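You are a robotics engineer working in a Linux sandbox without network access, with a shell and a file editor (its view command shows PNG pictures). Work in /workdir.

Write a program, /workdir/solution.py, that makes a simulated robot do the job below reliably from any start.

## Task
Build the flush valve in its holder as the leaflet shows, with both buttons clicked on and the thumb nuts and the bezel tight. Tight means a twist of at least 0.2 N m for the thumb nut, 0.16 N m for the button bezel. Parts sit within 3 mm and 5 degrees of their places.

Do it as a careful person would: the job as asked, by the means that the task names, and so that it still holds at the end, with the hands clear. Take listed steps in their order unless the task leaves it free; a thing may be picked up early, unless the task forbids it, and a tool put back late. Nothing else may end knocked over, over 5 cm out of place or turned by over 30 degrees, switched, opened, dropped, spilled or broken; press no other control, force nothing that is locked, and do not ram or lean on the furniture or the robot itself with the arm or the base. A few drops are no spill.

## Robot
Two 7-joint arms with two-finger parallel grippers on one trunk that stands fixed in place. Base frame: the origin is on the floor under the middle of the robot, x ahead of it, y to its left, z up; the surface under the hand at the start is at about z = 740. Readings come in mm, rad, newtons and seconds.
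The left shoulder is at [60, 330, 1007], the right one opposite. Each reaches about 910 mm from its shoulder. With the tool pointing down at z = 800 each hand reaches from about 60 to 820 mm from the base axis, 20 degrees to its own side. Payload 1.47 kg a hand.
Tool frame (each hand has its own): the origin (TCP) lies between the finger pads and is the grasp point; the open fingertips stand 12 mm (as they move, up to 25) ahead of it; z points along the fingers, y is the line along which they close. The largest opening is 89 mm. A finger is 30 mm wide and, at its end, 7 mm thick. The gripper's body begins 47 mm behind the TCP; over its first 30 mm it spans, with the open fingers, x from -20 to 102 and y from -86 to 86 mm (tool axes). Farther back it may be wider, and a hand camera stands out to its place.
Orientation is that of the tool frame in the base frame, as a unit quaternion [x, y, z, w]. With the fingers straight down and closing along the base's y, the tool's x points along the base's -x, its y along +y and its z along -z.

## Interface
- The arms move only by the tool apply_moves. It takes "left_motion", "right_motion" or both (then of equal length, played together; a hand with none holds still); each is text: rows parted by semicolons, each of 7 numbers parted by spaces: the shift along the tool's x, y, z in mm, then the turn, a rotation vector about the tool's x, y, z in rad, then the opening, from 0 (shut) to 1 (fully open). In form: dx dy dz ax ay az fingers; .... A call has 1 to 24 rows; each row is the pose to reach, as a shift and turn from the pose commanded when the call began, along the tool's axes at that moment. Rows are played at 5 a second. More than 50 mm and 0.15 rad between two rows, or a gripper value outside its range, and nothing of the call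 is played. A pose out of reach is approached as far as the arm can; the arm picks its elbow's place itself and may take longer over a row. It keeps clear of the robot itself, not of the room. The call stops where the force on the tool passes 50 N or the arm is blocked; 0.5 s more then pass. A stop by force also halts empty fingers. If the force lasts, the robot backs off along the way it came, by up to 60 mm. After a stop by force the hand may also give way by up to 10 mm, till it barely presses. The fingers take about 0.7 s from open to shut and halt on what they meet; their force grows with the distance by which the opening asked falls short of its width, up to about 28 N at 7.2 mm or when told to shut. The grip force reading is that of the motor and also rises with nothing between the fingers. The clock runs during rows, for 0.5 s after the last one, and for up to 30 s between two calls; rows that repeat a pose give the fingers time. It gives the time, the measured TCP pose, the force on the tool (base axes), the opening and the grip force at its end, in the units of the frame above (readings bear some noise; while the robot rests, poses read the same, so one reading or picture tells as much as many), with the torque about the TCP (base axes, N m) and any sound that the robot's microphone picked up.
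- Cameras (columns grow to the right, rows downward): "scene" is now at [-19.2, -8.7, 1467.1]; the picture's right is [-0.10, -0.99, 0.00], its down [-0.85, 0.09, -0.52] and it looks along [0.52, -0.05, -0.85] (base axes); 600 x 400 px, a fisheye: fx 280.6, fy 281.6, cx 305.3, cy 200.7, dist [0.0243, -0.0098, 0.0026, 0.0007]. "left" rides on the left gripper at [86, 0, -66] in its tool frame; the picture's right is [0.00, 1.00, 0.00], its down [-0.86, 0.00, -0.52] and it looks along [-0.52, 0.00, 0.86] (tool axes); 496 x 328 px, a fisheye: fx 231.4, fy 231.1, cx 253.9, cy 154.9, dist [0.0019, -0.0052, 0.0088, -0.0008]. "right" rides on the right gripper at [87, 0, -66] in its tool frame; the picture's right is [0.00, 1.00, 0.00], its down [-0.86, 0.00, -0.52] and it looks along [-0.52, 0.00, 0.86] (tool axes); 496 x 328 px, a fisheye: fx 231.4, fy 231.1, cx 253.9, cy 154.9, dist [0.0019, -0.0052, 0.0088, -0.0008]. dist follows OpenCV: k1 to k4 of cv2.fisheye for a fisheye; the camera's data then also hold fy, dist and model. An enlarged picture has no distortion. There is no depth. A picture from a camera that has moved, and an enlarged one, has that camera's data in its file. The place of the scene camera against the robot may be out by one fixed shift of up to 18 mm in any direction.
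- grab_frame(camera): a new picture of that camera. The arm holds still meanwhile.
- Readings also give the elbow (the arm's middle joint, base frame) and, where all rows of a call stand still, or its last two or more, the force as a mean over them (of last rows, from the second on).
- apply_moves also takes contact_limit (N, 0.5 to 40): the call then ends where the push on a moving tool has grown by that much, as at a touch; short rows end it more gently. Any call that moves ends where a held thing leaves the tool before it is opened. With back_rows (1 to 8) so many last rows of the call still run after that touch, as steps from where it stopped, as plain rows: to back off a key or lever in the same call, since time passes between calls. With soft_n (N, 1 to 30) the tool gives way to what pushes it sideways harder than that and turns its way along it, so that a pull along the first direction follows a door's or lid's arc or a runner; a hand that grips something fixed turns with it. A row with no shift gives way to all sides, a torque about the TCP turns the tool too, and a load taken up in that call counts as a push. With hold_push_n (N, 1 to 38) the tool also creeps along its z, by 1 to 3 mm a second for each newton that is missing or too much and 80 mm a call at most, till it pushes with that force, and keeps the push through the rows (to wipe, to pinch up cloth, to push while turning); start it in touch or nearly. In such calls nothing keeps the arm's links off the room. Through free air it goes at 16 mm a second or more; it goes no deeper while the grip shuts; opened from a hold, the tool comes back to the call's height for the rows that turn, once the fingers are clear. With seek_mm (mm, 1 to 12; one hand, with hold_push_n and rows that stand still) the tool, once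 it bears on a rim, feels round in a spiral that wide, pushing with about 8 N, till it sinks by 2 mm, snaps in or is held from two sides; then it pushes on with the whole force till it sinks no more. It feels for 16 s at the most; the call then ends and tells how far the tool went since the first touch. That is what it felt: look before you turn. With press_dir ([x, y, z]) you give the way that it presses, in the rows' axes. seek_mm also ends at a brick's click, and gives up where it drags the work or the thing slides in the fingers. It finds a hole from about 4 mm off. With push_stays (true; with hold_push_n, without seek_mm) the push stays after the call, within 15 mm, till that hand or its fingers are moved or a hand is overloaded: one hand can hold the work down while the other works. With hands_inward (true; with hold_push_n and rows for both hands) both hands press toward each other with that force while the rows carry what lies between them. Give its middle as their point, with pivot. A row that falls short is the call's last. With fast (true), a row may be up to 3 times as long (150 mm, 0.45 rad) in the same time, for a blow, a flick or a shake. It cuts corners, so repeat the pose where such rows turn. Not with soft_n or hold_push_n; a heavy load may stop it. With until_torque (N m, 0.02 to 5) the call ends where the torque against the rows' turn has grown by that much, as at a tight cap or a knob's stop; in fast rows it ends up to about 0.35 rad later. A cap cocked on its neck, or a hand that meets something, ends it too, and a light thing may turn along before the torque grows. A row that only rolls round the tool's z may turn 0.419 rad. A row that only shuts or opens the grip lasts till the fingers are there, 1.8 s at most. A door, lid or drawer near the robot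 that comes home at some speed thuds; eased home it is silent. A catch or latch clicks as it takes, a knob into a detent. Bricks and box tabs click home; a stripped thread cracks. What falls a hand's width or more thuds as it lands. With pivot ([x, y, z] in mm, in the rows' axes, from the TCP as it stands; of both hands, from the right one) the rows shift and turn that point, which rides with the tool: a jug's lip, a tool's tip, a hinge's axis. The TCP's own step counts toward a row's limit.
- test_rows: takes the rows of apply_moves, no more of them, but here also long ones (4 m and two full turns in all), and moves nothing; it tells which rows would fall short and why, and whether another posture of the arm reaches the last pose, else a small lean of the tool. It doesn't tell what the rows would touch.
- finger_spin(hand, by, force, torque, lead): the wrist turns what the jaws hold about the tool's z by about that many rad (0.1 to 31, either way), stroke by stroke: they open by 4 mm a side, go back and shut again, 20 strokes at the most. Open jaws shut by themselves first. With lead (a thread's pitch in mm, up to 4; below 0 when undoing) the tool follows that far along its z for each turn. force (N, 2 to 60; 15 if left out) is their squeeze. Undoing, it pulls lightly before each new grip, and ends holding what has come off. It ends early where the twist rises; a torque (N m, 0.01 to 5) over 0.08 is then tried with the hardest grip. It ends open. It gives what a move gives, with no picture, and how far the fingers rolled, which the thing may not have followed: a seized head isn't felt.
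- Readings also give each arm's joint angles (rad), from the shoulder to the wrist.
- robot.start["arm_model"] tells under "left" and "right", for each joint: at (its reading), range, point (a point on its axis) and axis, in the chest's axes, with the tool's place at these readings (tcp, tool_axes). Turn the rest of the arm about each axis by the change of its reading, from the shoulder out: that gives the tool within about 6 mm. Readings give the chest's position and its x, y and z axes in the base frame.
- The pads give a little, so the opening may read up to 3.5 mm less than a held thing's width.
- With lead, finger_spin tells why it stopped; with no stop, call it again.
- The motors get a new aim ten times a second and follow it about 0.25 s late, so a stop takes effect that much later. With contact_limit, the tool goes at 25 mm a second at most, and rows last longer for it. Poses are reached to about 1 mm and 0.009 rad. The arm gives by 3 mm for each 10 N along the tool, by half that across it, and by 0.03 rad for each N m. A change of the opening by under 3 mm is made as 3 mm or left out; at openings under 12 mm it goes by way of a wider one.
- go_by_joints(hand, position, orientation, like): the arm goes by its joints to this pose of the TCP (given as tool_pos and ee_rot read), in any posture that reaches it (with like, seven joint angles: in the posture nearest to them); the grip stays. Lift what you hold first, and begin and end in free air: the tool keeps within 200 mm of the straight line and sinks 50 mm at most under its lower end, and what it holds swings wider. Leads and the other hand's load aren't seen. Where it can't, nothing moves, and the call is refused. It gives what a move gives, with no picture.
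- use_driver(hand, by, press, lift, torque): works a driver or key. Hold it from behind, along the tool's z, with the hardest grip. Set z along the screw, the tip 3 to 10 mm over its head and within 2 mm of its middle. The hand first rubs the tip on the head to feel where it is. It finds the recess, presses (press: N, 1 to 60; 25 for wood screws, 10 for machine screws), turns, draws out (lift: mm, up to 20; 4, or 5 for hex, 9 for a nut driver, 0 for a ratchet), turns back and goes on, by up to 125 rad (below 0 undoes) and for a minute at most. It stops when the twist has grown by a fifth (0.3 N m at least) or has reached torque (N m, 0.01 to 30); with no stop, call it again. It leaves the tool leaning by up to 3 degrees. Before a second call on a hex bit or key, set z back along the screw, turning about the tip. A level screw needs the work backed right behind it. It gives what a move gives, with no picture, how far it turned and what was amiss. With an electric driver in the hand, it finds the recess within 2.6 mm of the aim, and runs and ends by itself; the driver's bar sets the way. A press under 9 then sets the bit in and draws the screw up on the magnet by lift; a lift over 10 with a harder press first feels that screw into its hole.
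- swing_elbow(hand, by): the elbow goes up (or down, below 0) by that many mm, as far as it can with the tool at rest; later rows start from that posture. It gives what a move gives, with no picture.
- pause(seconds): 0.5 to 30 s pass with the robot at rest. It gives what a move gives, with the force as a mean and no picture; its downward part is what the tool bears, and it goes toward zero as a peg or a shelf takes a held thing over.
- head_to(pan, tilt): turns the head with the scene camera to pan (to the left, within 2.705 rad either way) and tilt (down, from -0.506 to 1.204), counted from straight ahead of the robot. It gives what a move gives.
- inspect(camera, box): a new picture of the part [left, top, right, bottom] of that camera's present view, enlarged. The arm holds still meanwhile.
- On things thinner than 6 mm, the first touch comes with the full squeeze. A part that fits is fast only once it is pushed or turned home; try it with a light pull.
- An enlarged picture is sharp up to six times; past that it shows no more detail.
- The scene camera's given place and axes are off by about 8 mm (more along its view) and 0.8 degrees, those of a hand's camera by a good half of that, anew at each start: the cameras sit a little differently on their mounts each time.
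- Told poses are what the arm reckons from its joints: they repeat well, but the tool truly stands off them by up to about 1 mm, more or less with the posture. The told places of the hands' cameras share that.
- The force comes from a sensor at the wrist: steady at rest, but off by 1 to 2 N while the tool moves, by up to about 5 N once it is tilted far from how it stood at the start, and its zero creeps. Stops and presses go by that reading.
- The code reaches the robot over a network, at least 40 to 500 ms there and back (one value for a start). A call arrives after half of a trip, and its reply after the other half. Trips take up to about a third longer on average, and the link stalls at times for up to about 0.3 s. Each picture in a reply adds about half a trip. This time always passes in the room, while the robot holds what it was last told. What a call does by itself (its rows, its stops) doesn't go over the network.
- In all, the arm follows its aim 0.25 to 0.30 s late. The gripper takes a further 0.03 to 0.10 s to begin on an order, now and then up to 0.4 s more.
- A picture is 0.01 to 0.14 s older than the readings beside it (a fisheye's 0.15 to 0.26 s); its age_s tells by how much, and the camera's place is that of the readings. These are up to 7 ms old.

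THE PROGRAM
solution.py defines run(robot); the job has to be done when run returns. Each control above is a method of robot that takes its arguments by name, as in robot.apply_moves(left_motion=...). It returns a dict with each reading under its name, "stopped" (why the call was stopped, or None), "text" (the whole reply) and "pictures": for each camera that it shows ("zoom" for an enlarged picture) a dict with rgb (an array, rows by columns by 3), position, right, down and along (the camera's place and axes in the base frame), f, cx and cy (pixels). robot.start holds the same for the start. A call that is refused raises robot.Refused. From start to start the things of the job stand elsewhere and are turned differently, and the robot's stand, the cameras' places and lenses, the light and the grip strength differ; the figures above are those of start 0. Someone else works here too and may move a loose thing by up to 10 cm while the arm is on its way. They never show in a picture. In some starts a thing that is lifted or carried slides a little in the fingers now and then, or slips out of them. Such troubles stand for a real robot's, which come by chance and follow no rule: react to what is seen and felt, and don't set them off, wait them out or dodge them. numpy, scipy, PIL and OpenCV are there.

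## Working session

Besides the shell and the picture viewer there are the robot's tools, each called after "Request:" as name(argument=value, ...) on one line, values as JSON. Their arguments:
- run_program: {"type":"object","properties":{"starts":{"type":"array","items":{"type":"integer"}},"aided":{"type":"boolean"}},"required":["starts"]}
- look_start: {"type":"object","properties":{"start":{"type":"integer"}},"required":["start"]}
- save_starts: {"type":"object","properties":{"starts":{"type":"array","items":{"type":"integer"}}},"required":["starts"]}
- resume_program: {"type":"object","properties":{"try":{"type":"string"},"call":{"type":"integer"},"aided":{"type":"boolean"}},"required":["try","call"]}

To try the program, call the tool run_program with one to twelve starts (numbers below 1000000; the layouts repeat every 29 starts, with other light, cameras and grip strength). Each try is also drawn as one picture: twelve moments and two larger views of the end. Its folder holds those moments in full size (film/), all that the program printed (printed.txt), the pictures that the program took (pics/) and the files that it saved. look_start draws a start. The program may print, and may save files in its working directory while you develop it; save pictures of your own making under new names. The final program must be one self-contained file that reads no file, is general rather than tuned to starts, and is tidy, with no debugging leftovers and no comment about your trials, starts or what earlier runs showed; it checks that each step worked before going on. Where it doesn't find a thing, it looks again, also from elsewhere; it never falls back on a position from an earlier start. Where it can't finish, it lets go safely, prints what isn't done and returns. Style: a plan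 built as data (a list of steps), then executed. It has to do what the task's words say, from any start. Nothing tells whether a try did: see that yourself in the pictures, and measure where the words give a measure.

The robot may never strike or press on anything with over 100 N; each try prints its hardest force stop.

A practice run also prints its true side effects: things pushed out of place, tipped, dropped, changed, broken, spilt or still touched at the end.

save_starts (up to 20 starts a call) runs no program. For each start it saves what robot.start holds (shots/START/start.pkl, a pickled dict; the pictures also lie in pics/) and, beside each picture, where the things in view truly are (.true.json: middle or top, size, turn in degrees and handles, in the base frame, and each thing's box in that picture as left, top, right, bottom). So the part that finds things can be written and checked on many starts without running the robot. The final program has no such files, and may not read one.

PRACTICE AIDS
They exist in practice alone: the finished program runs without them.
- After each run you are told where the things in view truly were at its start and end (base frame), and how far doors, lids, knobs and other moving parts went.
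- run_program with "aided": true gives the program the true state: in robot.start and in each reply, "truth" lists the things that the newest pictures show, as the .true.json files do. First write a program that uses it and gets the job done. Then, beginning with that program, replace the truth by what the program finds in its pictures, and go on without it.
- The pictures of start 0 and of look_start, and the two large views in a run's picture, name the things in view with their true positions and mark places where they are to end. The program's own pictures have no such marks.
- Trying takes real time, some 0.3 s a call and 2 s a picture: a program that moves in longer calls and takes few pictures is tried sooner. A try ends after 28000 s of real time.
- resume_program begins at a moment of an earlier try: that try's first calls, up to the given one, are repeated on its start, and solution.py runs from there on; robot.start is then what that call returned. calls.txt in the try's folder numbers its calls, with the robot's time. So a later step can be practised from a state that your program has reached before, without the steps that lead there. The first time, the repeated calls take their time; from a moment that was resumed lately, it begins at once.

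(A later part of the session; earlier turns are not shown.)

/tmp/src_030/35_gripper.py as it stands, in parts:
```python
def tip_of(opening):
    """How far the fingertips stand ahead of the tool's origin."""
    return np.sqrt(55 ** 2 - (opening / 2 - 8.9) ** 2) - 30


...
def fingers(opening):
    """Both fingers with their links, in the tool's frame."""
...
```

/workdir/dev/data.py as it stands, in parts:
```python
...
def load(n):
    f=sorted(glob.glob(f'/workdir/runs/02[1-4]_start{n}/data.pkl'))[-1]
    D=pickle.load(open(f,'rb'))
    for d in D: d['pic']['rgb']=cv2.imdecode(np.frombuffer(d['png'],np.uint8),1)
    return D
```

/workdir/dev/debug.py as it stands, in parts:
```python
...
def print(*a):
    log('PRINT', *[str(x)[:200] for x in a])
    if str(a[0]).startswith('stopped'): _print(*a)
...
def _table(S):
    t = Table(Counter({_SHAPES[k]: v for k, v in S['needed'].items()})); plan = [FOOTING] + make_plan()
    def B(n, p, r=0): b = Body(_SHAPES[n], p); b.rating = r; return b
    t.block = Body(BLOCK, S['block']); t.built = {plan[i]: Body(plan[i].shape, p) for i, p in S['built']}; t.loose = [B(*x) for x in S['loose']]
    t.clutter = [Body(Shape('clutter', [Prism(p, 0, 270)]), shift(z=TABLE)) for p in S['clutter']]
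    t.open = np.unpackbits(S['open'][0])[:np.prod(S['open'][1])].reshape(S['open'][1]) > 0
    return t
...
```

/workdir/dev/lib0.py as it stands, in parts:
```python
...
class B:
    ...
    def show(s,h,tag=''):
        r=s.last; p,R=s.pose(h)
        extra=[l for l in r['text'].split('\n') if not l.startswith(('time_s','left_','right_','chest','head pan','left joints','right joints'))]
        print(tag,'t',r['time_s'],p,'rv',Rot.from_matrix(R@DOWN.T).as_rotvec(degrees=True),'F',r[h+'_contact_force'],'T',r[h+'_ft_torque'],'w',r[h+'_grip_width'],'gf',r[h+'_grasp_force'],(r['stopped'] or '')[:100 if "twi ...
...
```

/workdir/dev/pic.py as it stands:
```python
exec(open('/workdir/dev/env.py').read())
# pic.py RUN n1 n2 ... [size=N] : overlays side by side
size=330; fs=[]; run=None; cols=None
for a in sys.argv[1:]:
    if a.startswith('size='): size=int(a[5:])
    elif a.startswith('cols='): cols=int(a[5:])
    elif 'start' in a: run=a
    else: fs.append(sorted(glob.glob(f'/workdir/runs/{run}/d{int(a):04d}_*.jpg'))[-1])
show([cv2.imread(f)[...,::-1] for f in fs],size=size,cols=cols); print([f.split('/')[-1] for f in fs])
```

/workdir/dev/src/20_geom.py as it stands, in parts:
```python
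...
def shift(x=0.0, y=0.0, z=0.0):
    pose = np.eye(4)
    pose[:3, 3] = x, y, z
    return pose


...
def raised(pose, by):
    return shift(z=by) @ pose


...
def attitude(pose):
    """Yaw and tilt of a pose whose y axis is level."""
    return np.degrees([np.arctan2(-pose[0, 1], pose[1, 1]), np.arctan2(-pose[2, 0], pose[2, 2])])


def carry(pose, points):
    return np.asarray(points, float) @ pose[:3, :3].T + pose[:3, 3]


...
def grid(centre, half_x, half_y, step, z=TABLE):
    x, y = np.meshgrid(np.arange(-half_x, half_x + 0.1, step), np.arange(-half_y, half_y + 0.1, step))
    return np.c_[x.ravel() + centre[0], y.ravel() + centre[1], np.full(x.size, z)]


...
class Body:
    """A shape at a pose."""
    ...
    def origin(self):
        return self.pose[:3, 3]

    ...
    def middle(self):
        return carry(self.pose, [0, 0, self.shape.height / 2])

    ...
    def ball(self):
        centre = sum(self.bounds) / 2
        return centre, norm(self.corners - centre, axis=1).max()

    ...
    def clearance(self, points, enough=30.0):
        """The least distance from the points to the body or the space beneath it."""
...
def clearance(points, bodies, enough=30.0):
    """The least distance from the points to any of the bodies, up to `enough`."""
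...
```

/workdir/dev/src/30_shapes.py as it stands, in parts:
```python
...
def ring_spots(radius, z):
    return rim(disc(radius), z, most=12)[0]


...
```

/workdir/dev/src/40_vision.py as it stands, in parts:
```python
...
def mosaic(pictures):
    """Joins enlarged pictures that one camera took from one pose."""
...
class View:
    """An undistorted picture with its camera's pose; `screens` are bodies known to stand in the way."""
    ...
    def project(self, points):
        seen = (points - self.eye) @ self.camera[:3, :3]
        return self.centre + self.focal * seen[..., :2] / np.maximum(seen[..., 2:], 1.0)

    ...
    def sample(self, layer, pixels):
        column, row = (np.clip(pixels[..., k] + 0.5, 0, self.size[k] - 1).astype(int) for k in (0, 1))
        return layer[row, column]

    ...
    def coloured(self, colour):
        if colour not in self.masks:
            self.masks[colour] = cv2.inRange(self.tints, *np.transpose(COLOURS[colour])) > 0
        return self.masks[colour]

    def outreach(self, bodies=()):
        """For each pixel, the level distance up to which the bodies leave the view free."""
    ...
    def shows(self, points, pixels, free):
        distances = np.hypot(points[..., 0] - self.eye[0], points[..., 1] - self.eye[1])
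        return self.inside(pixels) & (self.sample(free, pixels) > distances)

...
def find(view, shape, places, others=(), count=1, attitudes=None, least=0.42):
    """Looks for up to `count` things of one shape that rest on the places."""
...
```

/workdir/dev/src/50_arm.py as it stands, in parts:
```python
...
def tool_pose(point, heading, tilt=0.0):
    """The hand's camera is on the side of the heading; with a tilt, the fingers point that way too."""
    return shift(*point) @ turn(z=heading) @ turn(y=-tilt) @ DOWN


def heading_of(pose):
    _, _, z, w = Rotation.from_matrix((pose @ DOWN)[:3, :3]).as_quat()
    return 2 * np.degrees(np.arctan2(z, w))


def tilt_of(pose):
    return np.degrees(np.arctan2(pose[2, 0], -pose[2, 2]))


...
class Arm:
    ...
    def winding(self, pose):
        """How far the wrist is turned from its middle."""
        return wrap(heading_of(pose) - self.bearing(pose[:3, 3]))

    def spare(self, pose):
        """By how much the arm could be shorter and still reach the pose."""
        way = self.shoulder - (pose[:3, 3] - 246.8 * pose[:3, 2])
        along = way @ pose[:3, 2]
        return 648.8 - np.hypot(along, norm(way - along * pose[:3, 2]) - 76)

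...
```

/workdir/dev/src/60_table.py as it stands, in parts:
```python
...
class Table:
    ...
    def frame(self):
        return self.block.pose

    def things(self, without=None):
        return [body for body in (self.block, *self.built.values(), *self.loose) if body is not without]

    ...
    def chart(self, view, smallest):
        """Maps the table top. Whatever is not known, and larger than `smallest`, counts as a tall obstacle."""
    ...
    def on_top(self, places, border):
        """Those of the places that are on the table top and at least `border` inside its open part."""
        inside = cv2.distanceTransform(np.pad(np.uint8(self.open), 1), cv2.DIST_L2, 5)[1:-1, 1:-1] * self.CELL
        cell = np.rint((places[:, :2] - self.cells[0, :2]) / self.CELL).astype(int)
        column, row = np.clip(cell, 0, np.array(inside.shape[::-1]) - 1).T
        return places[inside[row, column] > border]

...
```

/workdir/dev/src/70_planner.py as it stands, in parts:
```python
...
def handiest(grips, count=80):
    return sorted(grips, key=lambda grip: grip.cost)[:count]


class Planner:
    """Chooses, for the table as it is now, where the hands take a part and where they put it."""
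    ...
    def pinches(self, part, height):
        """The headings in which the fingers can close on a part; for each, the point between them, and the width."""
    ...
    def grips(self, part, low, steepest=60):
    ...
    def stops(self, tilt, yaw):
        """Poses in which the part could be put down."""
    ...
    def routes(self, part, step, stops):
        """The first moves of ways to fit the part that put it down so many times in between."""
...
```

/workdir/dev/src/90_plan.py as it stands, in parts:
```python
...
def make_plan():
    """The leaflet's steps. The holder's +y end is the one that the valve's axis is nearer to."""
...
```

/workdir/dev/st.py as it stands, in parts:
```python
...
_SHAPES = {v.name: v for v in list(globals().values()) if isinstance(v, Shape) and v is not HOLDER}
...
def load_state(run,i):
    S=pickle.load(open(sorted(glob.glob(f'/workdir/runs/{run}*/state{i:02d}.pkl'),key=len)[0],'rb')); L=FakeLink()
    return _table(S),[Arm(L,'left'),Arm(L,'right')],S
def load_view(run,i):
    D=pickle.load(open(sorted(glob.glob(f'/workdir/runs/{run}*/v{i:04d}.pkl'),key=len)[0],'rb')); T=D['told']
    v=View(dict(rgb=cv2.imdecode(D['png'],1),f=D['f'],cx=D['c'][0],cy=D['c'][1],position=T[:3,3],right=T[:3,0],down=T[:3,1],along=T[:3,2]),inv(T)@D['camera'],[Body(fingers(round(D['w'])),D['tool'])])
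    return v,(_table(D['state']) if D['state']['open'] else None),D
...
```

```bash
cd /workdir && cat > /tmp/p1.py <<'E'
exec(open('/workdir/dev/st.py').read())
plan=make_plan(); step=plan[19]
for run in ('034_start1','034_start11','034_start6'):
    t,arms,S=load_state(run,19)
    part=t.of(SMALL_BUTTON)[0]
    print(run,part.origin,attitude(part.pose),[ (b.shape.name[:8],b.origin[:2].round()) for b in t.loose])
    for th in (False,True):
        P=Planner(arms,t,part,th)
        g=handiest(P.grips(part,part.shape.hold.low)); print(th,len(g),sorted({(x.arm.side[0],round(heading_of(x.tool)),round(tilt_of(x.tool))) for x in g}))
        print('spots',[s[:2] for s in P.spots])
        st=list(P.stops(0,90)); print(len(st),'stands', sum(bool(next(P.routes(s,step,0),None)) for s in st))
        goal=raised(t.frame@step.place,step.drop)
        b=Body(SMALL_BUTTON,goal)
        for h,m,w,sk in P.pinches(b,20.5):
            tool=tool_pose(m,h,0)@shift(0,0,3.5-tip_of(w))
            for a in arms:
                skin = np.vstack([a.skin(tool, w+7), carry(tool, fingers(round(w)).skin)])
                if not th: print('  ',a.side,round(h),round(w),round(a.winding(tool)),round(a.spare(tool)),[(o.shape.name,round(o.clearance(skin),1)) for o in P.obstacles if o.clearance(skin)<8])
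    print([(k.shape.name,b.origin) for k,b in t.built.items()][-4:])
E
python /tmp/p1.py
```

```text
034_start1 [ 699.96 -128.54  749.  ] [85.01 90.  ] [('small fl', array([ 700., -129.])), ('rod rack', array([ 565., -191.])), ('button b', array([523., -55.]))]
False 16 [('l', -5, 30), ('l', -5, 45), ('l', -5, 60), ('r', -5, 0), ('r', -5, 15), ('r', -5, 30), ('r', -5, 45), ('r', -5, 60), ('r', 85, 0), ('r', 85, 15), ('r', 85, 30), ('r', 85, 45), ('r', 85, 60), ('r', 265, -20), ('r', 265, 0), ('r', 265, 15)]
spots [array([434.25,  38.11]), array([434.25, 113.11]), array([409.25, -36.89]), array([434.25, 188.11]), array([ 409.25, -111.89]), array([ 459.25, -161.89])]
72 stands 0
   left 90 41 113 108 [('large flush button', np.float64(1.5))]
   right 90 41 51 5 [('large flush button', np.float64(1.5))]
   left 270 41 -67 108 [('large flush button', np.float64(1.5))]
   right 270 41 -129 5 [('large flush button', np.float64(1.5))]
   left 180 17 -158 110 [('push rod', np.float64(6.6)), ('push rod', np.float64(6.4)), ('large flush button', np.float64(1.5))]
   right 180 17 140 0 [('push rod', np.float64(6.6)), ('push rod', np.float64(6.4)), ('large flush button', np.float64(1.5))]
   left 360 17 22 110 [('push rod', np.float64(6.6)), ('push rod', np.float64(6.4)), ('large flush button', np.float64(1.5))]
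   right 360 17 -40 0 [('push rod', np.float64(6.6)), ('push rod', np.float64(6.4)), ('large flush button', np.float64(1.5))]
True 80 [('l', -5, 20), ('l', -5, 25), ('l', -5, 30), ('r', -5, -5), ('r', -5, 0), ('r', -5, 5), ('r', -5, 10), ('r', -5, 15), ('r', -5, 20), ('r', -5, 25), ('r', -5, 30), ('r', 85, -15), ('r', 85, -10), ('r', 85, -5), ('r', 85, 0), ('r', 85, 5), ('r', 85, 10), ('r', 85, 15), ('r', 85, 20), ('r', 85, 25), ('r', 85, 30), ('r', 85, 35), ('r', 85, 40), ('r', 85, 45), ('r', 85, 50), ('r', 85, 55), ('r', 265, -20), ('r', 265, -15), ('r', 265, -10), ('r', 265, -5), ('r', 265, 0), ('r', 265, 5), ('r', 265, 10), ('r', 265, 15)]
spots [array([434.25,  38.11]), array([434.25, 113.11]), array([409.25, -36.89]), array([434.25, 188.11]), array([ 409.25, -111.89]), array([ 459.25, -161.89])]
72 stands 0
[('thumb nut', array([595.23,  28.17, 885.5 ])), ('push rod', array([594.  , 112.7 , 888.88])), ('push rod', array([594.43,  88.54, 889.12])), ('large flush button', array([593.82,  88.11, 907.52]))]
034_start11 [ 460.55 -261.05  749.  ] [-73.1  90. ] [('small fl', array([ 461., -261.])), ('rod rack', array([ 564., -241.])), ('button b', array([739., -51.]))]
False 22 [('l', -73, 15), ('l', -73, 30), ('l', -73, 45), ('l', -73, 60), ('l', 17, 15), ('l', 17, 30), ('l', 17, 45), ('l', 17, 60), ('l', 197, -20), ('r', -73, -20), ('r', -73, 0), ('r', -73, 15), ('r', -73, 30), ('r', -73, 45), ('r', -73, 60), ('r', 17, -20), ('r', 17, 0), ('r', 17, 15), ('r', 17, 30), ('r', 107, -20), ('r', 107, 0), ('r', 107, 15)]
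spots [array([435.36,  17.9 ]), array([435.36, -57.1 ]), array([435.36,  92.9 ]), array([ 485.36, -132.1 ]), array([435.36, 167.9 ]), array([ 410.36, -132.1 ])]
72 stands 0
   left 90 41 117 87 [('large flush button', np.float64(0.8))]
   right 90 41 54 33 [('large flush button', np.float64(0.8))]
   left 270 41 -63 87 [('large flush button', np.float64(0.8))]
   right 270 41 -126 33 [('large flush button', np.float64(0.8))]
   left 180 17 -154 90 [('push rod', np.float64(7.4)), ('push rod', np.float64(7.6)), ('large flush button', np.float64(0.8))]
   right 180 17 143 28 [('push rod', np.float64(7.4)), ('push rod', np.float64(7.6)), ('large flush button', np.float64(0.8))]
   left 360 17 26 90 [('push rod', np.float64(7.4)), ('push rod', np.float64(7.6)), ('large flush button', np.float64(0.8))]
   right 360 17 -37 28 [('push rod', np.float64(7.4)), ('push rod', np.float64(7.6)), ('large flush button', np.float64(0.8))]
True 80 [('l', -73, 5), ('l', -73, 10), ('l', -73, 15), ('l', -73, 20), ('l', -73, 25), ('l', -73, 30), ('l', -73, 35), ('l', -73, 40), ('l', -73, 45), ('r', -73, -25), ('r', -73, -20), ('r', -73, -15), ('r', -73, -10), ('r', -73, -5), ('r', -73, 0), ('r', -73, 5), ('r', -73, 10), ('r', -73, 15), ('r', -73, 20), ('r', -73, 25), ('r', -73, 30), ('r', -73, 35), ('r', -73, 40), ('r', 17, -5), ('r', 17, 0), ('r', 17, 5), ('r', 17, 10), ('r', 17, 15), ('r', 17, 20), ('r', 107, -20), ('r', 107, -15), ('r', 107, -10), ('r', 107, -5), ('r', 107, 0), ('r', 107, 5), ('r', 107, 10), ('r', 107, 15), ('r', 107, 20)]
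spots [array([435.36,  17.9 ]), array([435.36, -57.1 ]), array([435.36,  92.9 ]), array([ 485.36, -132.1 ]), array([435.36, 167.9 ]), array([ 410.36, -132.1 ])]
72 stands 0
[('thumb nut', array([595.1 , -21.52, 885.25])), ('push rod', array([593.98,  63.36, 888.06])), ('push rod', array([593.66,  38.32, 887.89])), ('large flush button', array([595.26,  38.49, 908.28]))]
034_start6 [362.25 361.88 749.  ] [ 0.6 90. ] [('small fl', array([362., 362.])), ('button b', array([ 594., -159.])), ('rod rack', array([ 564., -290.]))]
False 21 [('l', -89, -20), ('l', -89, 0), ('l', -89, 15), ('l', -89, 30), ('l', -89, 45), ('l', -89, 60), ('l', 1, -20), ('l', 1, 0), ('l', 91, -20), ('l', 91, 0), ('l', 91, 15), ('l', 91, 30), ('l', 91, 45), ('l', 91, 60), ('r', 1, 30), ('r', 1, 45), ('r', 1, 60), ('r', 91, 15), ('r', 91, 30), ('r', 91, 45), ('r', 91, 60)]
spots [array([434.38,  -2.09]), array([434.38, -77.09]), array([434.38,  72.91]), array([459.38, 147.91]), array([ 459.38, -152.09]), array([509.38, 197.91])]
72 stands 0
   left 90 41 121 65 [('large flush button', np.float64(1.5))]
   right 90 41 58 60 [('large flush button', np.float64(1.5))]
   left 270 41 -59 65 [('large flush button', np.float64(1.5))]
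   right 270 41 -122 60 [('large flush button', np.float64(1.5))]
   left 180 17 -150 68 [('push rod', np.float64(7.2)), ('push rod', np.float64(7.2)), ('large flush button', np.float64(1.5))]
   right 180 17 147 56 [('push rod', np.float64(7.2)), ('push rod', np.float64(7.2)), ('large flush button', np.float64(1.5))]
   left 360 17 30 68 [('push rod', np.float64(7.2)), ('push rod', np.float64(7.2)), ('large flush button', np.float64(1.5))]
   right 360 17 -33 56 [('push rod', np.float64(7.2)), ('push rod', np.float64(7.2)), ('large flush button', np.float64(1.5))]
True 80 [('l', -89, -15), ('l', -89, -10), ('l', -89, -5), ('l', -89, 0), ('l', -89, 5), ('l', -89, 10), ('l', -89, 15), ('l', -89, 20), ('l', -89, 25), ('l', -89, 30), ('l', 1, -30), ('l', 1, -25), ('l', 1, -20), ('l', 1, -15), ('l', 1, -10), ('l', 1, -5), ('l', 1, 0), ('l', 1, 5), ('l', 91, -15), ('l', 91, -10), ('l', 91, -5), ('l', 91, 0), ('l', 91, 5), ('l', 91, 10), ('l', 91, 15), ('l', 91, 20), ('l', 91, 25), ('l', 91, 30), ('r', 1, 30), ('r', 1, 35), ('r', 1, 40), ('r', 1, 45), ('r', 1, 50), ('r', 1, 55), ('r', 91, 15), ('r', 91, 20), ('r', 91, 25), ('r', 91, 30), ('r', 91, 35), ('r', 91, 40)]
spots [array([434.38,  -2.09]), array([434.38, -77.09]), array([434.38,  72.91]), array([459.38, 147.91]), array([ 459.38, -152.09]), array([509.38, 197.91])]
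72 stands 0
[('thumb nut', array([595.16, -72.38, 887.2 ])), ('push rod', array([594.12,  12.21, 888.26])), ('push rod', array([594.71, -11.74, 888.27])), ('large flush button', array([594.71, -12.17, 907.6 ]))]
```

```bash
cd /workdir && ls runs/034_start6/d06* | tr '\n' ' '; python dev/pic.py 034_start6 619 size=1500
```

```text
runs/034_start6/d0600_seat.jpg runs/034_start6/d0606_refresh.jpg runs/034_start6/d0610_refresh.jpg runs/034_start6/d0619_survey.jpg runs/034_start6/d0623_refresh.jpg runs/034_start6/d0628_refresh.jpg runs/034_start6/d0633_refresh.jpg runs/034_start6/d0637_refresh.jpg runs/034_start6/d0641_refresh.jpg runs/034_start6/d0645_refresh.jpg runs/034_start6/d0649_refresh.jpg runs/034_start6/d0653_refresh.jpg runs/034_start6/d0657_refresh.jpg runs/034_start6/d0661_refresh.jpg runs/034_start6/d0665_refresh.jpg runs/034_start6/d0669_refresh.jpg ['d0619_survey.jpg']
```

View /tmp/t.png

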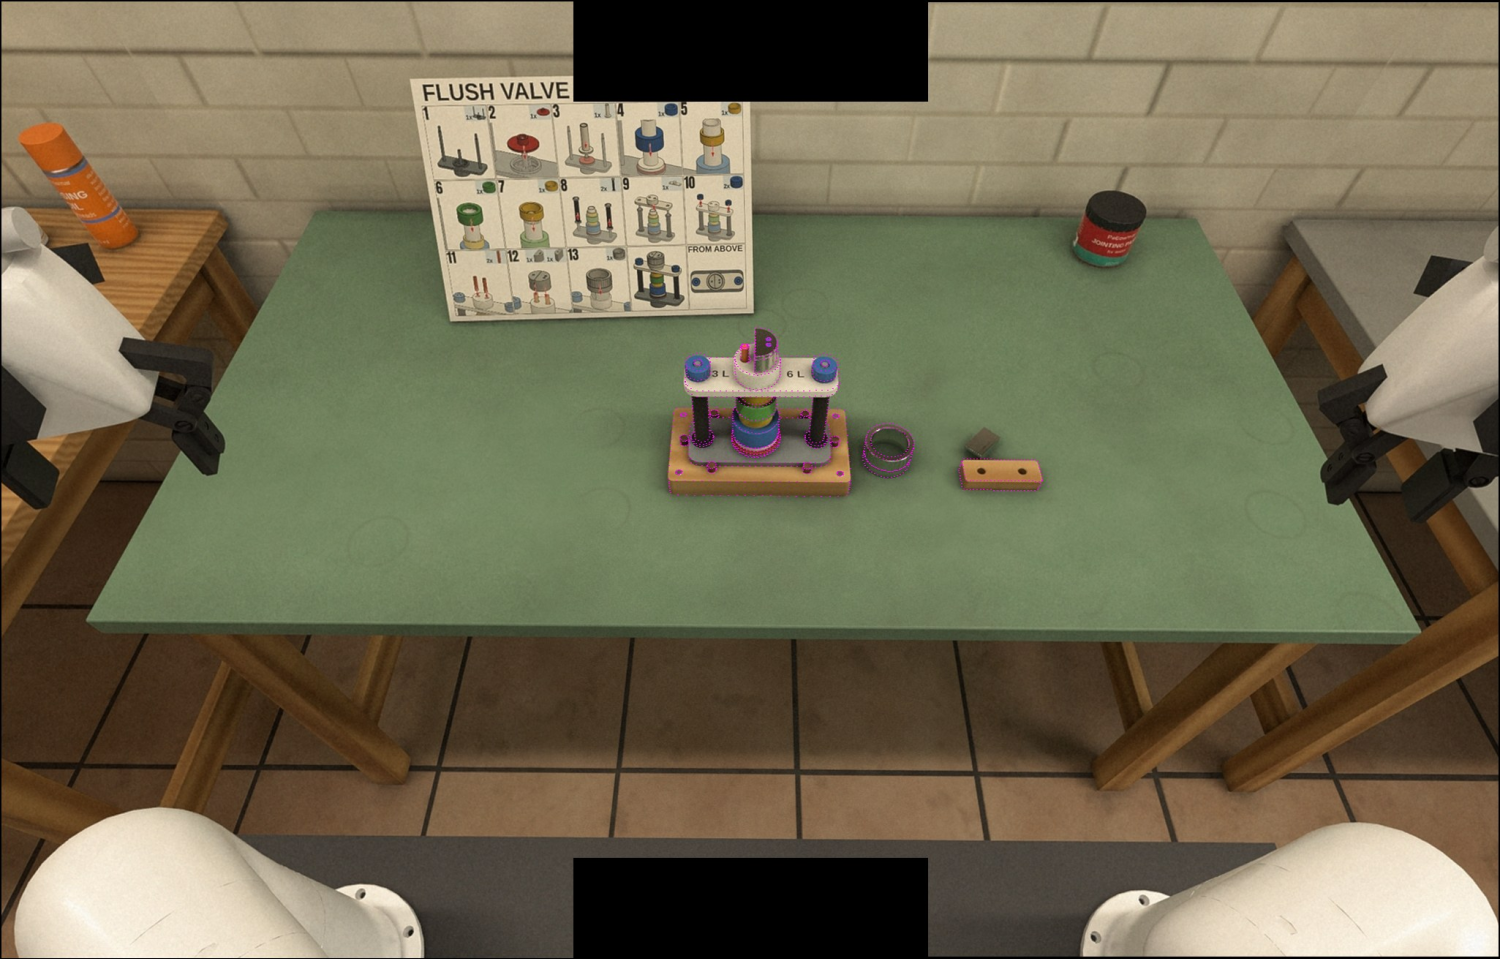

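```bash
cd /workdir && cat dev/t_survey.py; ls runs/034_start6/pics | head -20; ls runs/034_start6/pics | wc -l; grep -n inspect runs/034_start6/calls.txt | wc -l;  python dev/pic.py 034_start6 606 628 633 649 size=400
```

```text
exec(open('/workdir/dev/tune.py').read().split("if __name__")[0])
NEED={SEAL:1,TUBE:1,LARGE_FLOAT:1,SMALL_FLOAT:1,COLLAR:2,NUT:2,SPACER:2,BRIDGE:1,ROD:2,LARGE_BUTTON:1,SMALL_BUTTON:1,BEZEL:1,RACK:1}
def report(tb,T):
    B=[true_body(t) for t in T if t['name'] in SH]; out=[]
    for b in tb.loose:
        if b.shape is RACK: continue
        t=min([x for x in B if x.shape is b.shape],key=lambda x:norm(x.middle-b.middle)); e=norm(t.middle-b.middle)
        a=norm(untwist(inv(t.pose)@b.pose)[3:]) if b.shape.period else abs(attitude(b.pose)[1])
        if e>10 or a>8 or b.rating<.55: out.append('%s e%.0f a%.0f r%.2f'%(b.shape.name,e,a,b.rating))
    return out,[s.name for f in FAMILIES for s in f if tb.missing(s)]
if __name__=='__main__':
  for n in map(int,sys.argv[1:]) if sys.argv[1:] else STARTS:
    D=load(n); T=all_truth(D); C=holder_xy(T); t0=time.time()
    v=View(mosaic([d['pic'] for d in D if d['tag']=='tile']))
    H=find(v,HOLDER,grid((580,0),330,400,5),least=0.2)[0]; t1=time.time()
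    Ht=Body(HOLDER,cal[n,'right' if n==5 else 'left'][1])
    E,_=calibrate([v],Ht,np.zeros(6),(12,12,15,.9,.9,.9))
    tb=Table(dict(NEED)); tb.block=Body(BLOCK,Ht.pose); tb.built={0:Body(BASE,Ht.pose)}
    tb.chart(v,95); tb.gather(v); tb.gather(v); tb.chart(v,50)
    print(n,'%.1f %.1fs'%(t1-t0,time.time()-t1),untwist(E),*report(tb,T),'back',int(min(c.bounds[0][0] for c in tb.clutter)-C[0]))
    pickle.dump([(b.shape.name,b.pose) for b in tb.loose]+[('open',tb.open)],open(f'/tmp/survey{n}.pkl','wb'))
    im=draw(v,tb.things(),others=tb.things())
    for c in tb.clutter: cv2.polylines(im,[np.int32(v.project(c.corners[:4]))],True,(255,255,0),2)
    for u in v.project(tb.cells[~tb.open.ravel()]): cv2.circle(im,tuple(np.int32(u)),1,(0,0,255),-1)
  show([im],size=1300)
000_left.json
000_left.png
000_right.json
000_right.png
000_scene.json
000_scene.png
011_zoom.json
011_zoom.png
012_zoom.json
012_zoom.png
013_zoom.json
013_zoom.png
014_zoom.json
014_zoom.png
015_zoom.json
015_zoom.png
016_zoom.json
016_zoom.png
022_zoom.json
022_zoom.png
250
122
['d0606_refresh.jpg', 'd0628_refresh.jpg', 'd0633_refresh.jpg', 'd0649_refresh.jpg']
```

View /tmp/t.png

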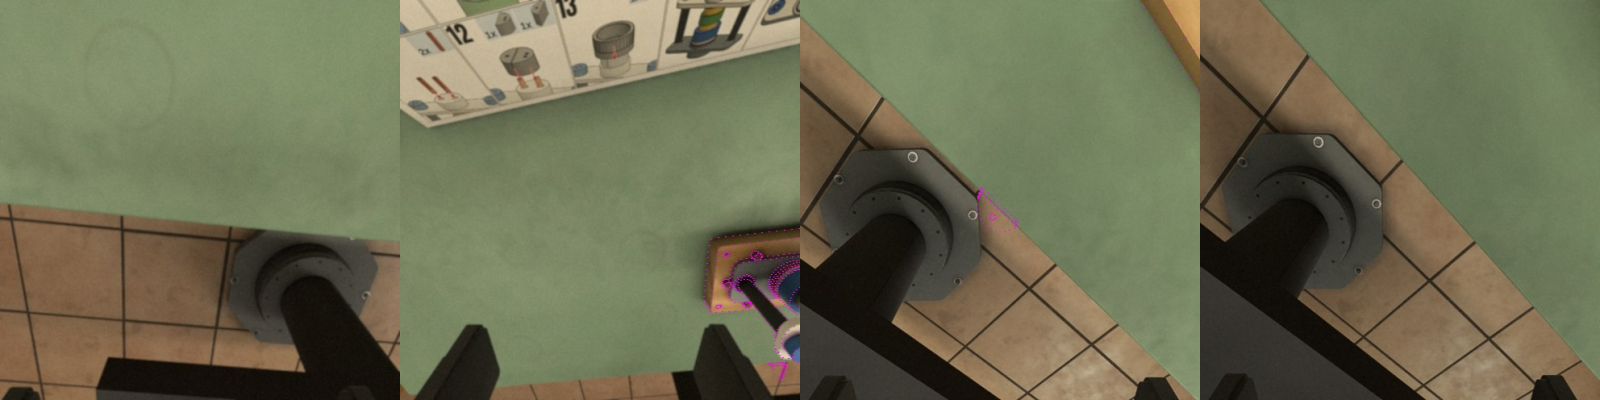

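```bash
cd /workdir && cat runs/034_start6/pics/011_zoom.json; cat >> dev/st.py <<'E'
import json
def overviews(run):
    """[(call, view, table state after)]"""
    d=glob.glob(f'/workdir/runs/{run}/')[0]; tiles=[]
    for f in sorted(glob.glob(d+'pics/*_zoom.json'),key=lambda f:int(f.split('/')[-1].split('_')[0])):
        j=json.load(open(f))
        if j['position'][2]>1350: tiles.append((f,j))
    calls=[int(l[:4]) for l in open(d+'log.txt') if l[11:].startswith('survey')]
    out=[]
    for k,c in enumerate(calls):
        if len(tiles)<6*k+6: break
        vs=sorted(int(f[-8:-4]) for f in glob.glob(d+'v*.pkl')); n=min([v for v in vs if v>c] or [vs[-1]])
        D=pickle.load(open(d+'v%04d.pkl'%n,'rb'))
        v=View(mosaic([dict(j,rgb=cv2.imread(f[:-4]+'png')[...,::-1].copy()) for f,j in tiles[6*k:6*k+6]]),D['state']['head'])
        out.append((c,v,_table(D['state'])))
    return out
def true_body(t):
    s=_SHAPES[t['name']]
    return t
E
cat > /tmp/h1.py <<'E'
exec(open('/workdir/dev/st.py').read())
ims=[]
for run in sys.argv[1:]:
  for c,v,t in overviews(run)[:2]:
    t.loose=[b for b in t.loose if b.shape.colour!='chrome']; t.chart(v,95); others=t.things()
    places = t.on_top(grid(t.CENTRE, t.HALF_X, t.HALF_Y, 3), 15)
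    for shape in FAMILIES[-1]:
        for b in find(v,shape,places,others,3,least=0.4):
            about = ring_spots(b.ball[1] + 4, TABLE) + [*b.ball[0][:2], 0]; px=v.project(about)
            shown = v.shows(about, px, v.outreach([*others, b])); ok=v.sample(v.coloured('table'),px)
            print(run,c,shape.name[:8],b.middle[:2].round(),attitude(b.pose).round(),'r%.2f'%b.rating,'shown',shown.sum(),'bad',(shown&~ok).sum(),v.sample(v.tints,px)[shown&~ok].round(2).tolist()[:3] if 0 else v.sample(v.tints,px)[shown&~ok][:3].ravel())
E
python /tmp/h1.py 034_start6 034_start19 034_start4
```

```text
{"position": [-10.4, 0.0, 1475.9], "right": [-0.0004, -1.0, 0.0], "down": [-0.7954, 0.0003, -0.6061], "along": [0.6061, -0.0003, -0.7954], "f": 830.5, "cx": 783.9, "cy": 501.1, "age_s": 0.214}034_start6 39 button b [ 592. -159.] [-0. -0.] r0.73 shown 9 bad 0 []
034_start6 39 large fl [1073.   -7.] [91. 90.] r0.61 shown 10 bad 6 [0.2  0.05 0.57 0.2  0.05 0.57 0.2  0.05 0.56]
034_start6 39 large fl [616. 665.] [-44.  90.] r0.54 shown 10 bad 4 [ 0.19 -0.01 -1.21  0.24  0.   -1.35  0.2  -0.01 -1.31]
034_start6 39 large fl [576. 687.] [-41.  90.] r0.55 shown 10 bad 6 [ 0.19  0.04 -1.28  0.38 -0.28 -0.84  0.39 -0.26 -1.41]
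034_start6 39 small fl [619. 662.] [136.  -0.] r0.56 shown 10 bad 4 [ 0.23  0.07 -1.81  0.14  0.02 -1.31  0.18  0.03 -1.2 ]
034_start6 39 small fl [1074.   -3.] [-89.  -0.] r0.56 shown 10 bad 6 [0.2  0.03 0.46 0.2  0.05 0.57 0.19 0.05 0.56]
034_start6 39 small fl [ 612. -273.] [45. 90.] r0.54 shown 6 bad 0 []
034_start6 619 button b [ 592. -159.] [-0. -0.] r0.69 shown 9 bad 0 []
034_start6 619 large fl [1074.   -7.] [91. 90.] r0.60 shown 10 bad 6 [0.2  0.06 0.55 0.2  0.06 0.56 0.2  0.05 0.55]
034_start6 619 large fl [576. 687.] [-41.  90.] r0.55 shown 10 bad 6 [ 0.26  0.04 -1.22  0.37 -0.27 -0.8   0.42 -0.33 -1.74]
034_start6 619 large fl [618. 666.] [-45.  90.] r0.54 shown 10 bad 4 [ 0.29  0.06 -1.24  0.28  0.05 -1.23  0.26  0.05 -1.27]
034_start6 619 small fl [1076.   -3.] [-89.  -0.] r0.57 shown 10 bad 6 [0.2  0.04 0.45 0.21 0.05 0.56 0.21 0.05 0.56]
034_start6 619 small fl [621. 664.] [136.  -0.] r0.54 shown 10 bad 4 [ 0.19  0.05 -1.75  0.14  0.07 -1.35  0.15  0.01 -1.39]
034_start6 619 small fl [ 612. -272.] [45. 90.] r0.52 shown 6 bad 0 []
034_start19 40 button b [ 676. -390.] [-0.  0.] r0.84 shown 8 bad 0 []
034_start19 40 large fl [ 443. -452.] [-17.   0.] r0.90 shown 9 bad 0 []
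034_start19 40 large fl [ 628. -692.] [43. 90.] r0.59 shown 11 bad 5 [ 0.2  -0.04 -1.35  0.22  0.03 -1.    0.24  0.04 -1.  ]
034_start19 40 large fl [1072.  415.] [108.  -0.] r0.47 shown 10 bad 5 [0.21 0.03 0.64 0.21 0.03 0.65 0.21 0.03 0.65]
034_start19 40 small fl [ 636. -694.] [-137.   -0.] r0.70 shown 10 bad 4 [ 0.2  -0.01 -1.21  0.22 -0.   -1.78  0.25  0.   -1.73]
034_start19 40 small fl [1064. -676.] [0. 0.] r0.69 shown 9 bad 4 [ 0.21 -0.   -0.74  0.2   0.01 -0.73  0.17  0.07 -0.64]
034_start19 40 small fl [ 439. -452.] [-19.   0.] r0.66 shown 9 bad 0 []
034_start4 40 button b [ 711. -137.] [-0.  0.] r0.82 shown 8 bad 0 []
034_start4 40 large fl [591. -85.] [-107.    0.] r0.90 shown 7 bad 0 []
034_start4 40 large fl [ 523. -406.] [35. 90.] r0.68 shown 10 bad 0 []
034_start4 40 large fl [621. 676.] [-44.  90.] r0.62 shown 10 bad 5 [ 0.24  0.03 -1.13  0.22  0.03 -1.11  0.22 -0.01 -1.15]
034_start4 40 small fl [621. 669.] [136.  -0.] r0.61 shown 10 bad 4 [ 0.2   0.07 -1.68  0.19  0.01 -1.48  0.21  0.03 -1.46]
034_start4 40 small fl [ 532. -409.] [33. 90.] r0.57 shown 10 bad 1 [ 0.12 -0.07 -0.34]
034_start4 40 small fl [1069. -559.] [3. 0.] r0.53 shown 9 bad 4 [ 0.23  0.03 -0.88  0.22  0.01 -0.91  0.19  0.08 -0.86]
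034_start4 652 button b [ 711. -137.] [-0.  0.] r0.83 shown 8 bad 0 []
034_start4 652 large fl [1066.  172.] [-78.  -0.] r0.55 shown 10 bad 5 [0.21 0.03 0.59 0.22 0.03 0.58 0.22 0.02 0.58]
034_start4 652 large fl [ 448. -237.] [158.  90.] r0.55 shown 10 bad 0 []
034_start4 652 large fl [1083. -568.] [-7.  0.] r0.46 shown 8 bad 3 [ 0.23  0.04 -0.92  0.21  0.03 -0.9   0.1   0.01 -1.19]
034_start4 652 small fl [ 449. -238.] [169.  -0.] r0.74 shown 11 bad 0 []
034_start4 652 small fl [588. 694.] [139.  -0.] r0.66 shown 10 bad 4 [ 0.25 -0.02 -1.52  0.24  0.04 -1.44  0.19  0.02 -1.39]
034_start4 652 small fl [764. 530.] [-152.   90.] r0.61 shown 9 bad 3 [ 0.17 -0.01 -0.22  0.23 -0.04  0.24  0.23 -0.01  0.18]
```

```bash
cd /workdir && awk '/STEP 19/{f=1} f' runs/034_start4/log.txt | head -32 | cut -c1-230; awk '$1>=636 && $1<=643' runs/034_start4/moves.txt | cut -c1-170;  awk '/STEP 19/{f=1} f' runs/034_start9/log.txt | head -26 | cut -c1-230; awk '$1>=688 && $1<=696' runs/034_start9/moves.txt | cut -c1-170
```

```text
 623  1203 STEP 19 put the small button on its rod real 1986
 624  1203   choose right [ 530.4 -407.5  773.5] h34 t0.0 w41/55 -> [439.1  23.8 774.5] h60 t0.0 cost 0.3 STOP 3.0s
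 628  1212   refresh small flush button [ 514.9 -417.   749. ] rot[-26.9  87.1  26.9] r0.93 truth [524.0, -411.0, 749.0] y-146.0 t90 z740.0
 629  1212   choose right [ 529.7 -406.9  773.5] h34 t0.0 w41/55 -> [439.1  23.8 774.5] h60 t0.0 cost 0.4 STOP 3.1s
 629  1212 TAKE R0>
 633  1218   spot small flush button [ 514.1 -417.7  749. ] rot[-26.4  87.2  26.4] r0.99
 637  1221   spot small flush button [ 513.8 -418.   749. ] rot[-26.5  87.1  26.5] r0.98
 642  1228     apply_moves {} | [478.5, -165.2, 835.3] F [-0.7, -0.9, -0.5] w 32.4 stopped in row 7 (right hand): the held thing left the tool; the commanded pose is now the measured one []
 642  1228 PRINT put the small button on its rod: the small flush button has slipped out of the fingers
 643  1231 SEARCH small flush button
 652  1236 survey [] missing []
 653  1236   choose left [ 455.9 -239.6  780.8] h-11 t0.0 w41/55 -> [596.   56.7 957.3] h-90 t0.0 cost 4.4 FINAL 1.4s
 656  1246   refresh small flush button [ 448.5 -237.9  740. ] rot[  0.    0.  169.4] r0.78 truth [446.0, -239.0, 752.0] y-11.0 t180 z740.0
 657  1246   choose left [ 455.1 -239.1  780.8] h-11 t0.0 w41/55 -> [596.   56.7 957.3] h-90 t0.0 cost 4.4 FINAL 0.3s
 657  1246 TAKE L0
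 661  1250   spot small flush button [ 446.7 -237.6  740. ] rot[  0.    0.  162.9] r0.55
 665  1255   spot small flush button [ 445.9 -237.1  740. ] rot[  0.    0.  161.3] r0.60
 673  1265   held small flush button [595.3  62.  967.8] rot[-0.8  0.1 98.3] r0.70 d [ 0.7  1.2 -0.9 -0.1  0.3 -7.8] truth [594.0, 62.0, 979.0] y-82.0 t179 z967.0
 673  1265   sight valve bridge [-1.1 -0.1  0.1] yaw 0.5 sup 0.91
 677  1268   held small flush button [594.9  64.6 934.7] rot[ 0.7 -0.5 90.3] r0.74 d [-0.6 -0.2  1.2  0.  -1.  -0.1] truth [594.0, 64.0, 947.0] y-90.0 t180 z935.0
 677  1268   sight valve bridge [-1. -0. -0.] yaw 0.4 sup 0.92
 680  1273     apply_moves {'contact_limit': 5} | [595.5, 56.5, 966.7] F [0.3, -0.1, 0.6] w 40.8 stopped in row 8 (left hand): TOUCH's li []
 681  1290     apply_moves {'hold_push_n': 8, 'seek_mm': 3, 'press_dir': [-0.0060171974222870345, -0.005273049336818027, 0.9999679936307325]} | [593.8, 55.9, 965.7] F [1.4, -1.8, 8.3] w 40.8  []
 683  1295     apply_moves {'contact_limit': 5} | [593.3, 56.8, 965.7] F [0.2, -0.2, 1.8] w 40.8 stopped in row 5 (left hand): TOUCH's li []
 684  1313     apply_moves {'hold_push_n': 8, 'seek_mm': 3, 'press_dir': [-0.009775067373711192, 0.002125536763079707, 0.9999499638238444]} | [591.6, 57.2, 965.5] F [2.0, -1.7, 8.1] w 40.8  []
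 686  1318     apply_moves {'contact_limit': 5} | [590.8, 58.8, 965.9] F [0.0, -0.4, 0.8] w 40.8 stopped in row 4 (left hand): TOUCH's li []
 686  1318   slide False err [-0.2  0.   0.3] bottom [591.1  64.9 924.8] F [0.0, -0.4, 0.8]
 689  1320   held small flush button [592.4  71.9 941.2] rot[  9.8 -16.1  86.5] r0.78 d [ -3.8  -0.1  -1.5   1.5 -17.    2.3] truth [590.0, 66.0, 953.0] y-91.0 t171 z940.0
 689  1320   sight valve bridge [-0.7  0.3  0.3] yaw 0.6 sup 0.91
 692  1324     apply_moves {'contact_limit': 5} | [597.2, 62.6, 971.1] F [-0.2, 0.2, 0.6] w 40.8 stopped in row 6 (left hand): TOUCH's li []
 693  1338     apply_moves {'hold_push_n': 8, 'seek_mm': 3, 'press_dir': [-0.304619300860951, -0.02745924954982787, 0.952078290455751]} | [592.0, 65.0, 963.6] F [-0.1, -0.1, 1.5] w 40.8 stopped in row 3 (left hand): it sank and be
 695  1344     apply_moves {'contact_limit': 5} | [592.6, 64.1, 963.7] F [0.1, -0.1, 0.8] w 40.8 stopped in row 3 (left hand): TOUCH's li []
 638 r n1 aim [ 528.8 -408.   773.5] h34 t0.0 got [ 529.4 -407.7  773.1] h33 t0.0 F[-0.7, -1.2, -0.4] w54.9/55.1 
 639 r n1 aim [ 529.  -407.9  773.3] h34 t0.0 got [ 529.4 -407.7  773.2] h33 t0.0 F[-0.4, -1.1, -0.6] w41.2/33.1 
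 640 r n3 aim [ 529.4 -407.7  781.2] h33 t0.0 got [ 529.3 -408.   781.6] h33 t0.1 F[-0.5, -1.1, -0.7] w41.2/33.1 
 641 r n3 aim [ 529.3 -408.   821.6] h33 t0.1 got [ 529.2 -407.8  821.9] h34 t-0.1 F[-0.8, -1.1, -0.9] w41.2/33.1 
 642 r n14 aim [439.5  24.3 844.2] h60 t0.0 got [ 478.5 -165.2  835.3] h48 t0.1 F[-0.7, -0.9, -0.5] w32.4/33.1 
 643 r n9 aim [ 478.5 -165.2  964.6] h48 t0.1 got [ 478.2 -164.9  964.4] h48 t0.1 F[-0.4, -1.1, -0.5] w32.4/33.1 
 672  1356 STEP 19 put the small button on its rod real 2010
 673  1356   choose right [866.3 -80.3 770.4] h10 t45.0 w41/55 -> [533.4 128.9 771.4] h60 t45.0 cost 6.5 STOP 3.0s
 677  1368   refresh small flush button [859.9 -81.  749. ] rot[-8.1 89.7  8.1] r0.98 truth [871.0, -78.0, 749.0] y-169.0 t90 z740.0
 678  1368   choose right [867.3 -79.7 770.4] h10 t45.0 w41/55 -> [533.4 128.9 771.4] h60 t45.0 cost 6.6 STOP 2.6s
 678  1368 TAKE R45>
 682  1375   spot small flush button [858.7 -80.9 749. ] rot[-8.4 89.7  8.4] r1.00
 686  1380   spot small flush button [858.9 -80.6 749. ] rot[-8.4 89.7  8.4] r1.00
 694  1394   held small flush button [529.3 121.  818.8] rot[-47.4  81.8  46.1] r1.00 d [-2.2  0.3  1.6 -0.4 -1.   0.1] truth [535.0, 132.0, 821.0] y90.0 t90 z812.0
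 695  1397     apply_moves {'contact_limit': 6.0} | [533.0, 129.8, 799.4] F [-1.4, -0.1, 1.3] w 33.2 stopped in row 9 (right hand): the held  []
 695  1397 PRINT put the small button on its rod: the small flush button has slipped out of the fingers
 696  1400 SEARCH small flush button
 705  1407 survey [] missing []
 706  1407   choose left [502.6  81.1 780.8] h34 t0.0 w41/55 -> [695.8 154.7 957.3] h269 t0.0 cost 6.1 FINAL 1.2s
 709  1416   refresh small flush button [497.9  75.  740. ] rot[  -0.    -0.  -148.4] r0.76 truth [497.0, 75.0, 752.0] y34.0 t180 z740.0
 710  1416   choose left [503.6  78.5 780.8] h32 t0.0 w41/55 -> [695.8 154.7 957.3] h269 t0.0 cost 6.1 FINAL 0.4s
 710  1416 TAKE L0
 714  1422   spot small flush button [497.6  75.  740. ] rot[  -0.    -0.  -145.8] r0.71
 718  1426   spot small flush button [497.7  75.1 740. ] rot[  -0.    -0.  -146.4] r0.68
 726  1440   held small flush button [696.1 160.9 968. ] rot[ 0.2  0.2 89.3] r0.71 d [ 1.1  0.2 -1.4 -0.5  0.2  0.3] truth [696.0, 163.0, 979.0] y-90.0 t180 z967.0
 726  1440   sight valve bridge [-1.2 -0.2  0. ] yaw -0.9 sup 0.92
 730  1444   held small flush button [695.2 162.  937.3] rot[ 0.6 -0.7 88.8] r0.73 d [-1.1  0.2  1.1  0.1 -0.9  0. ] truth [695.0, 163.0, 949.0] y-91.0 t180 z937.0
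 730  1444   sight valve bridge [-1.3 -0.1  0.1] yaw -0.8 sup 0.91
 733  1449     apply_moves {'contact_limit': 5} | [694.0, 154.6, 966.8] F [-0.1, 0.2, -0.5] w 41.1 stopped in row 8 (left hand): TOUCH's li []
 734  1467     apply_moves {'hold_push_n': 8, 'seek_mm': 3, 'press_dir': [-0.014062604558161555, 0.014202431592120549, 0.9998002470943442]} | [693.1, 152.8, 966.1] F [0.9, -0.5, 7.6] w 41.1  []
 736  1472     apply_moves {'contact_limit': 5} | [692.2, 153.5, 966.3] F [0.7, 0.2, -0.1] w 41.1 stopped in row 4 (left hand): TOUCH's li []
 737  1490     apply_moves {'hold_push_n': 8, 'seek_mm': 3, 'press_dir': [-0.017003230613816627, 0.011266140566707675, 0.9997919604724897]} | [694.6, 155.0, 966.0] F [-1.6, -1.6, 8.5] w 41.1  []
 688 r n1 aim [866.4 -79.2 770.1] h11 t45.1 got [866.6 -79.3 770.8] h10 t45.3 F[-1.1, 0.1, 3.2] w41.1/33.1 
 689 r n3 aim [866.6 -79.3 778.8] h10 t45.3 got [866.3 -79.1 779. ] h11 t45.3 F[-1.7, -0.1, 0.8] w41.1/33.1 
 690 r n3 aim [866.3 -79.1 819. ] h11 t45.3 got [866.2 -78.7 818.9] h10 t45.3 F[-1.4, -0.1, 1.1] w41.1/33.1 
 691 r n4 aim [866.2 -78.7 953.9] h10 t45.3 got [866.5 -78.6 953.4] h10 t45.3 F[-1.4, -0.3, 1.5] w41.1/33.1 
 692 r n14 aim [533.7 129.1 841.8] h60 t45.3 got [533.1 128.1 842.3] h60 t45.2 F[-1.8, -0.1, 0.8] w41.1/33.1 
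 695 r n9 aim [533.6 129.2 799.5] h60 t46.3 got [533.  129.8 799.4] h60 t46.3 F[-1.4, -0.1, 1.3] w33.2/33.1 {'contact_limit': 6.0}
 696 r n9 aim [533.  129.8 929.4] h60 t46.3 got [532.8 129.8 929. ] h59 t46.3 F[-1.2, -0.3, 1.2] w33.2/33.1 
```

```bash
cd /workdir && cat > /tmp/v1.py <<'E'
exec(open('/workdir/dev/st.py').read())
ims=[]
for r,c in (('034_start4',633),('034_start4',661),('034_start4',665),('034_start9',714),('034_start9',718),('034_start9',823),('034_start9',838),('034_start9',848),('034_start9',861),('034_start4',745)):
    v,t,D=load_view(r,c); ims.append(v.rgb); print(r,c,[ (x['centre'],x['yaw'],x['tilt']) for x in D['truth'] if x['name']=='small flush button'])
show(ims,size=320,cols=5)
E
python /tmp/v1.py
```

```text
034_start4 633 [([524.0, -411.0, 749.0], -146.0, 90)]
034_start4 661 [([446.0, -239.0, 752.0], -11.0, 180)]
034_start4 665 [([446.0, -239.0, 752.0], -11.0, 180)]
034_start9 714 [([497.0, 75.0, 752.0], 34.0, 180)]
034_start9 718 [([497.0, 75.0, 752.0], 34.0, 180)]
034_start9 823 [([509.0, 176.0, 749.0], 138.0, 90)]
034_start9 838 [([509.0, 176.0, 749.0], 138.0, 90)]
034_start9 848 [([509.0, 176.0, 749.0], 138.0, 90)]
034_start9 861 [([509.0, 176.0, 749.0], 138.0, 90)]
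034_start4 745 [([436.0, 18.0, 752.0], -90.0, 180)]
```

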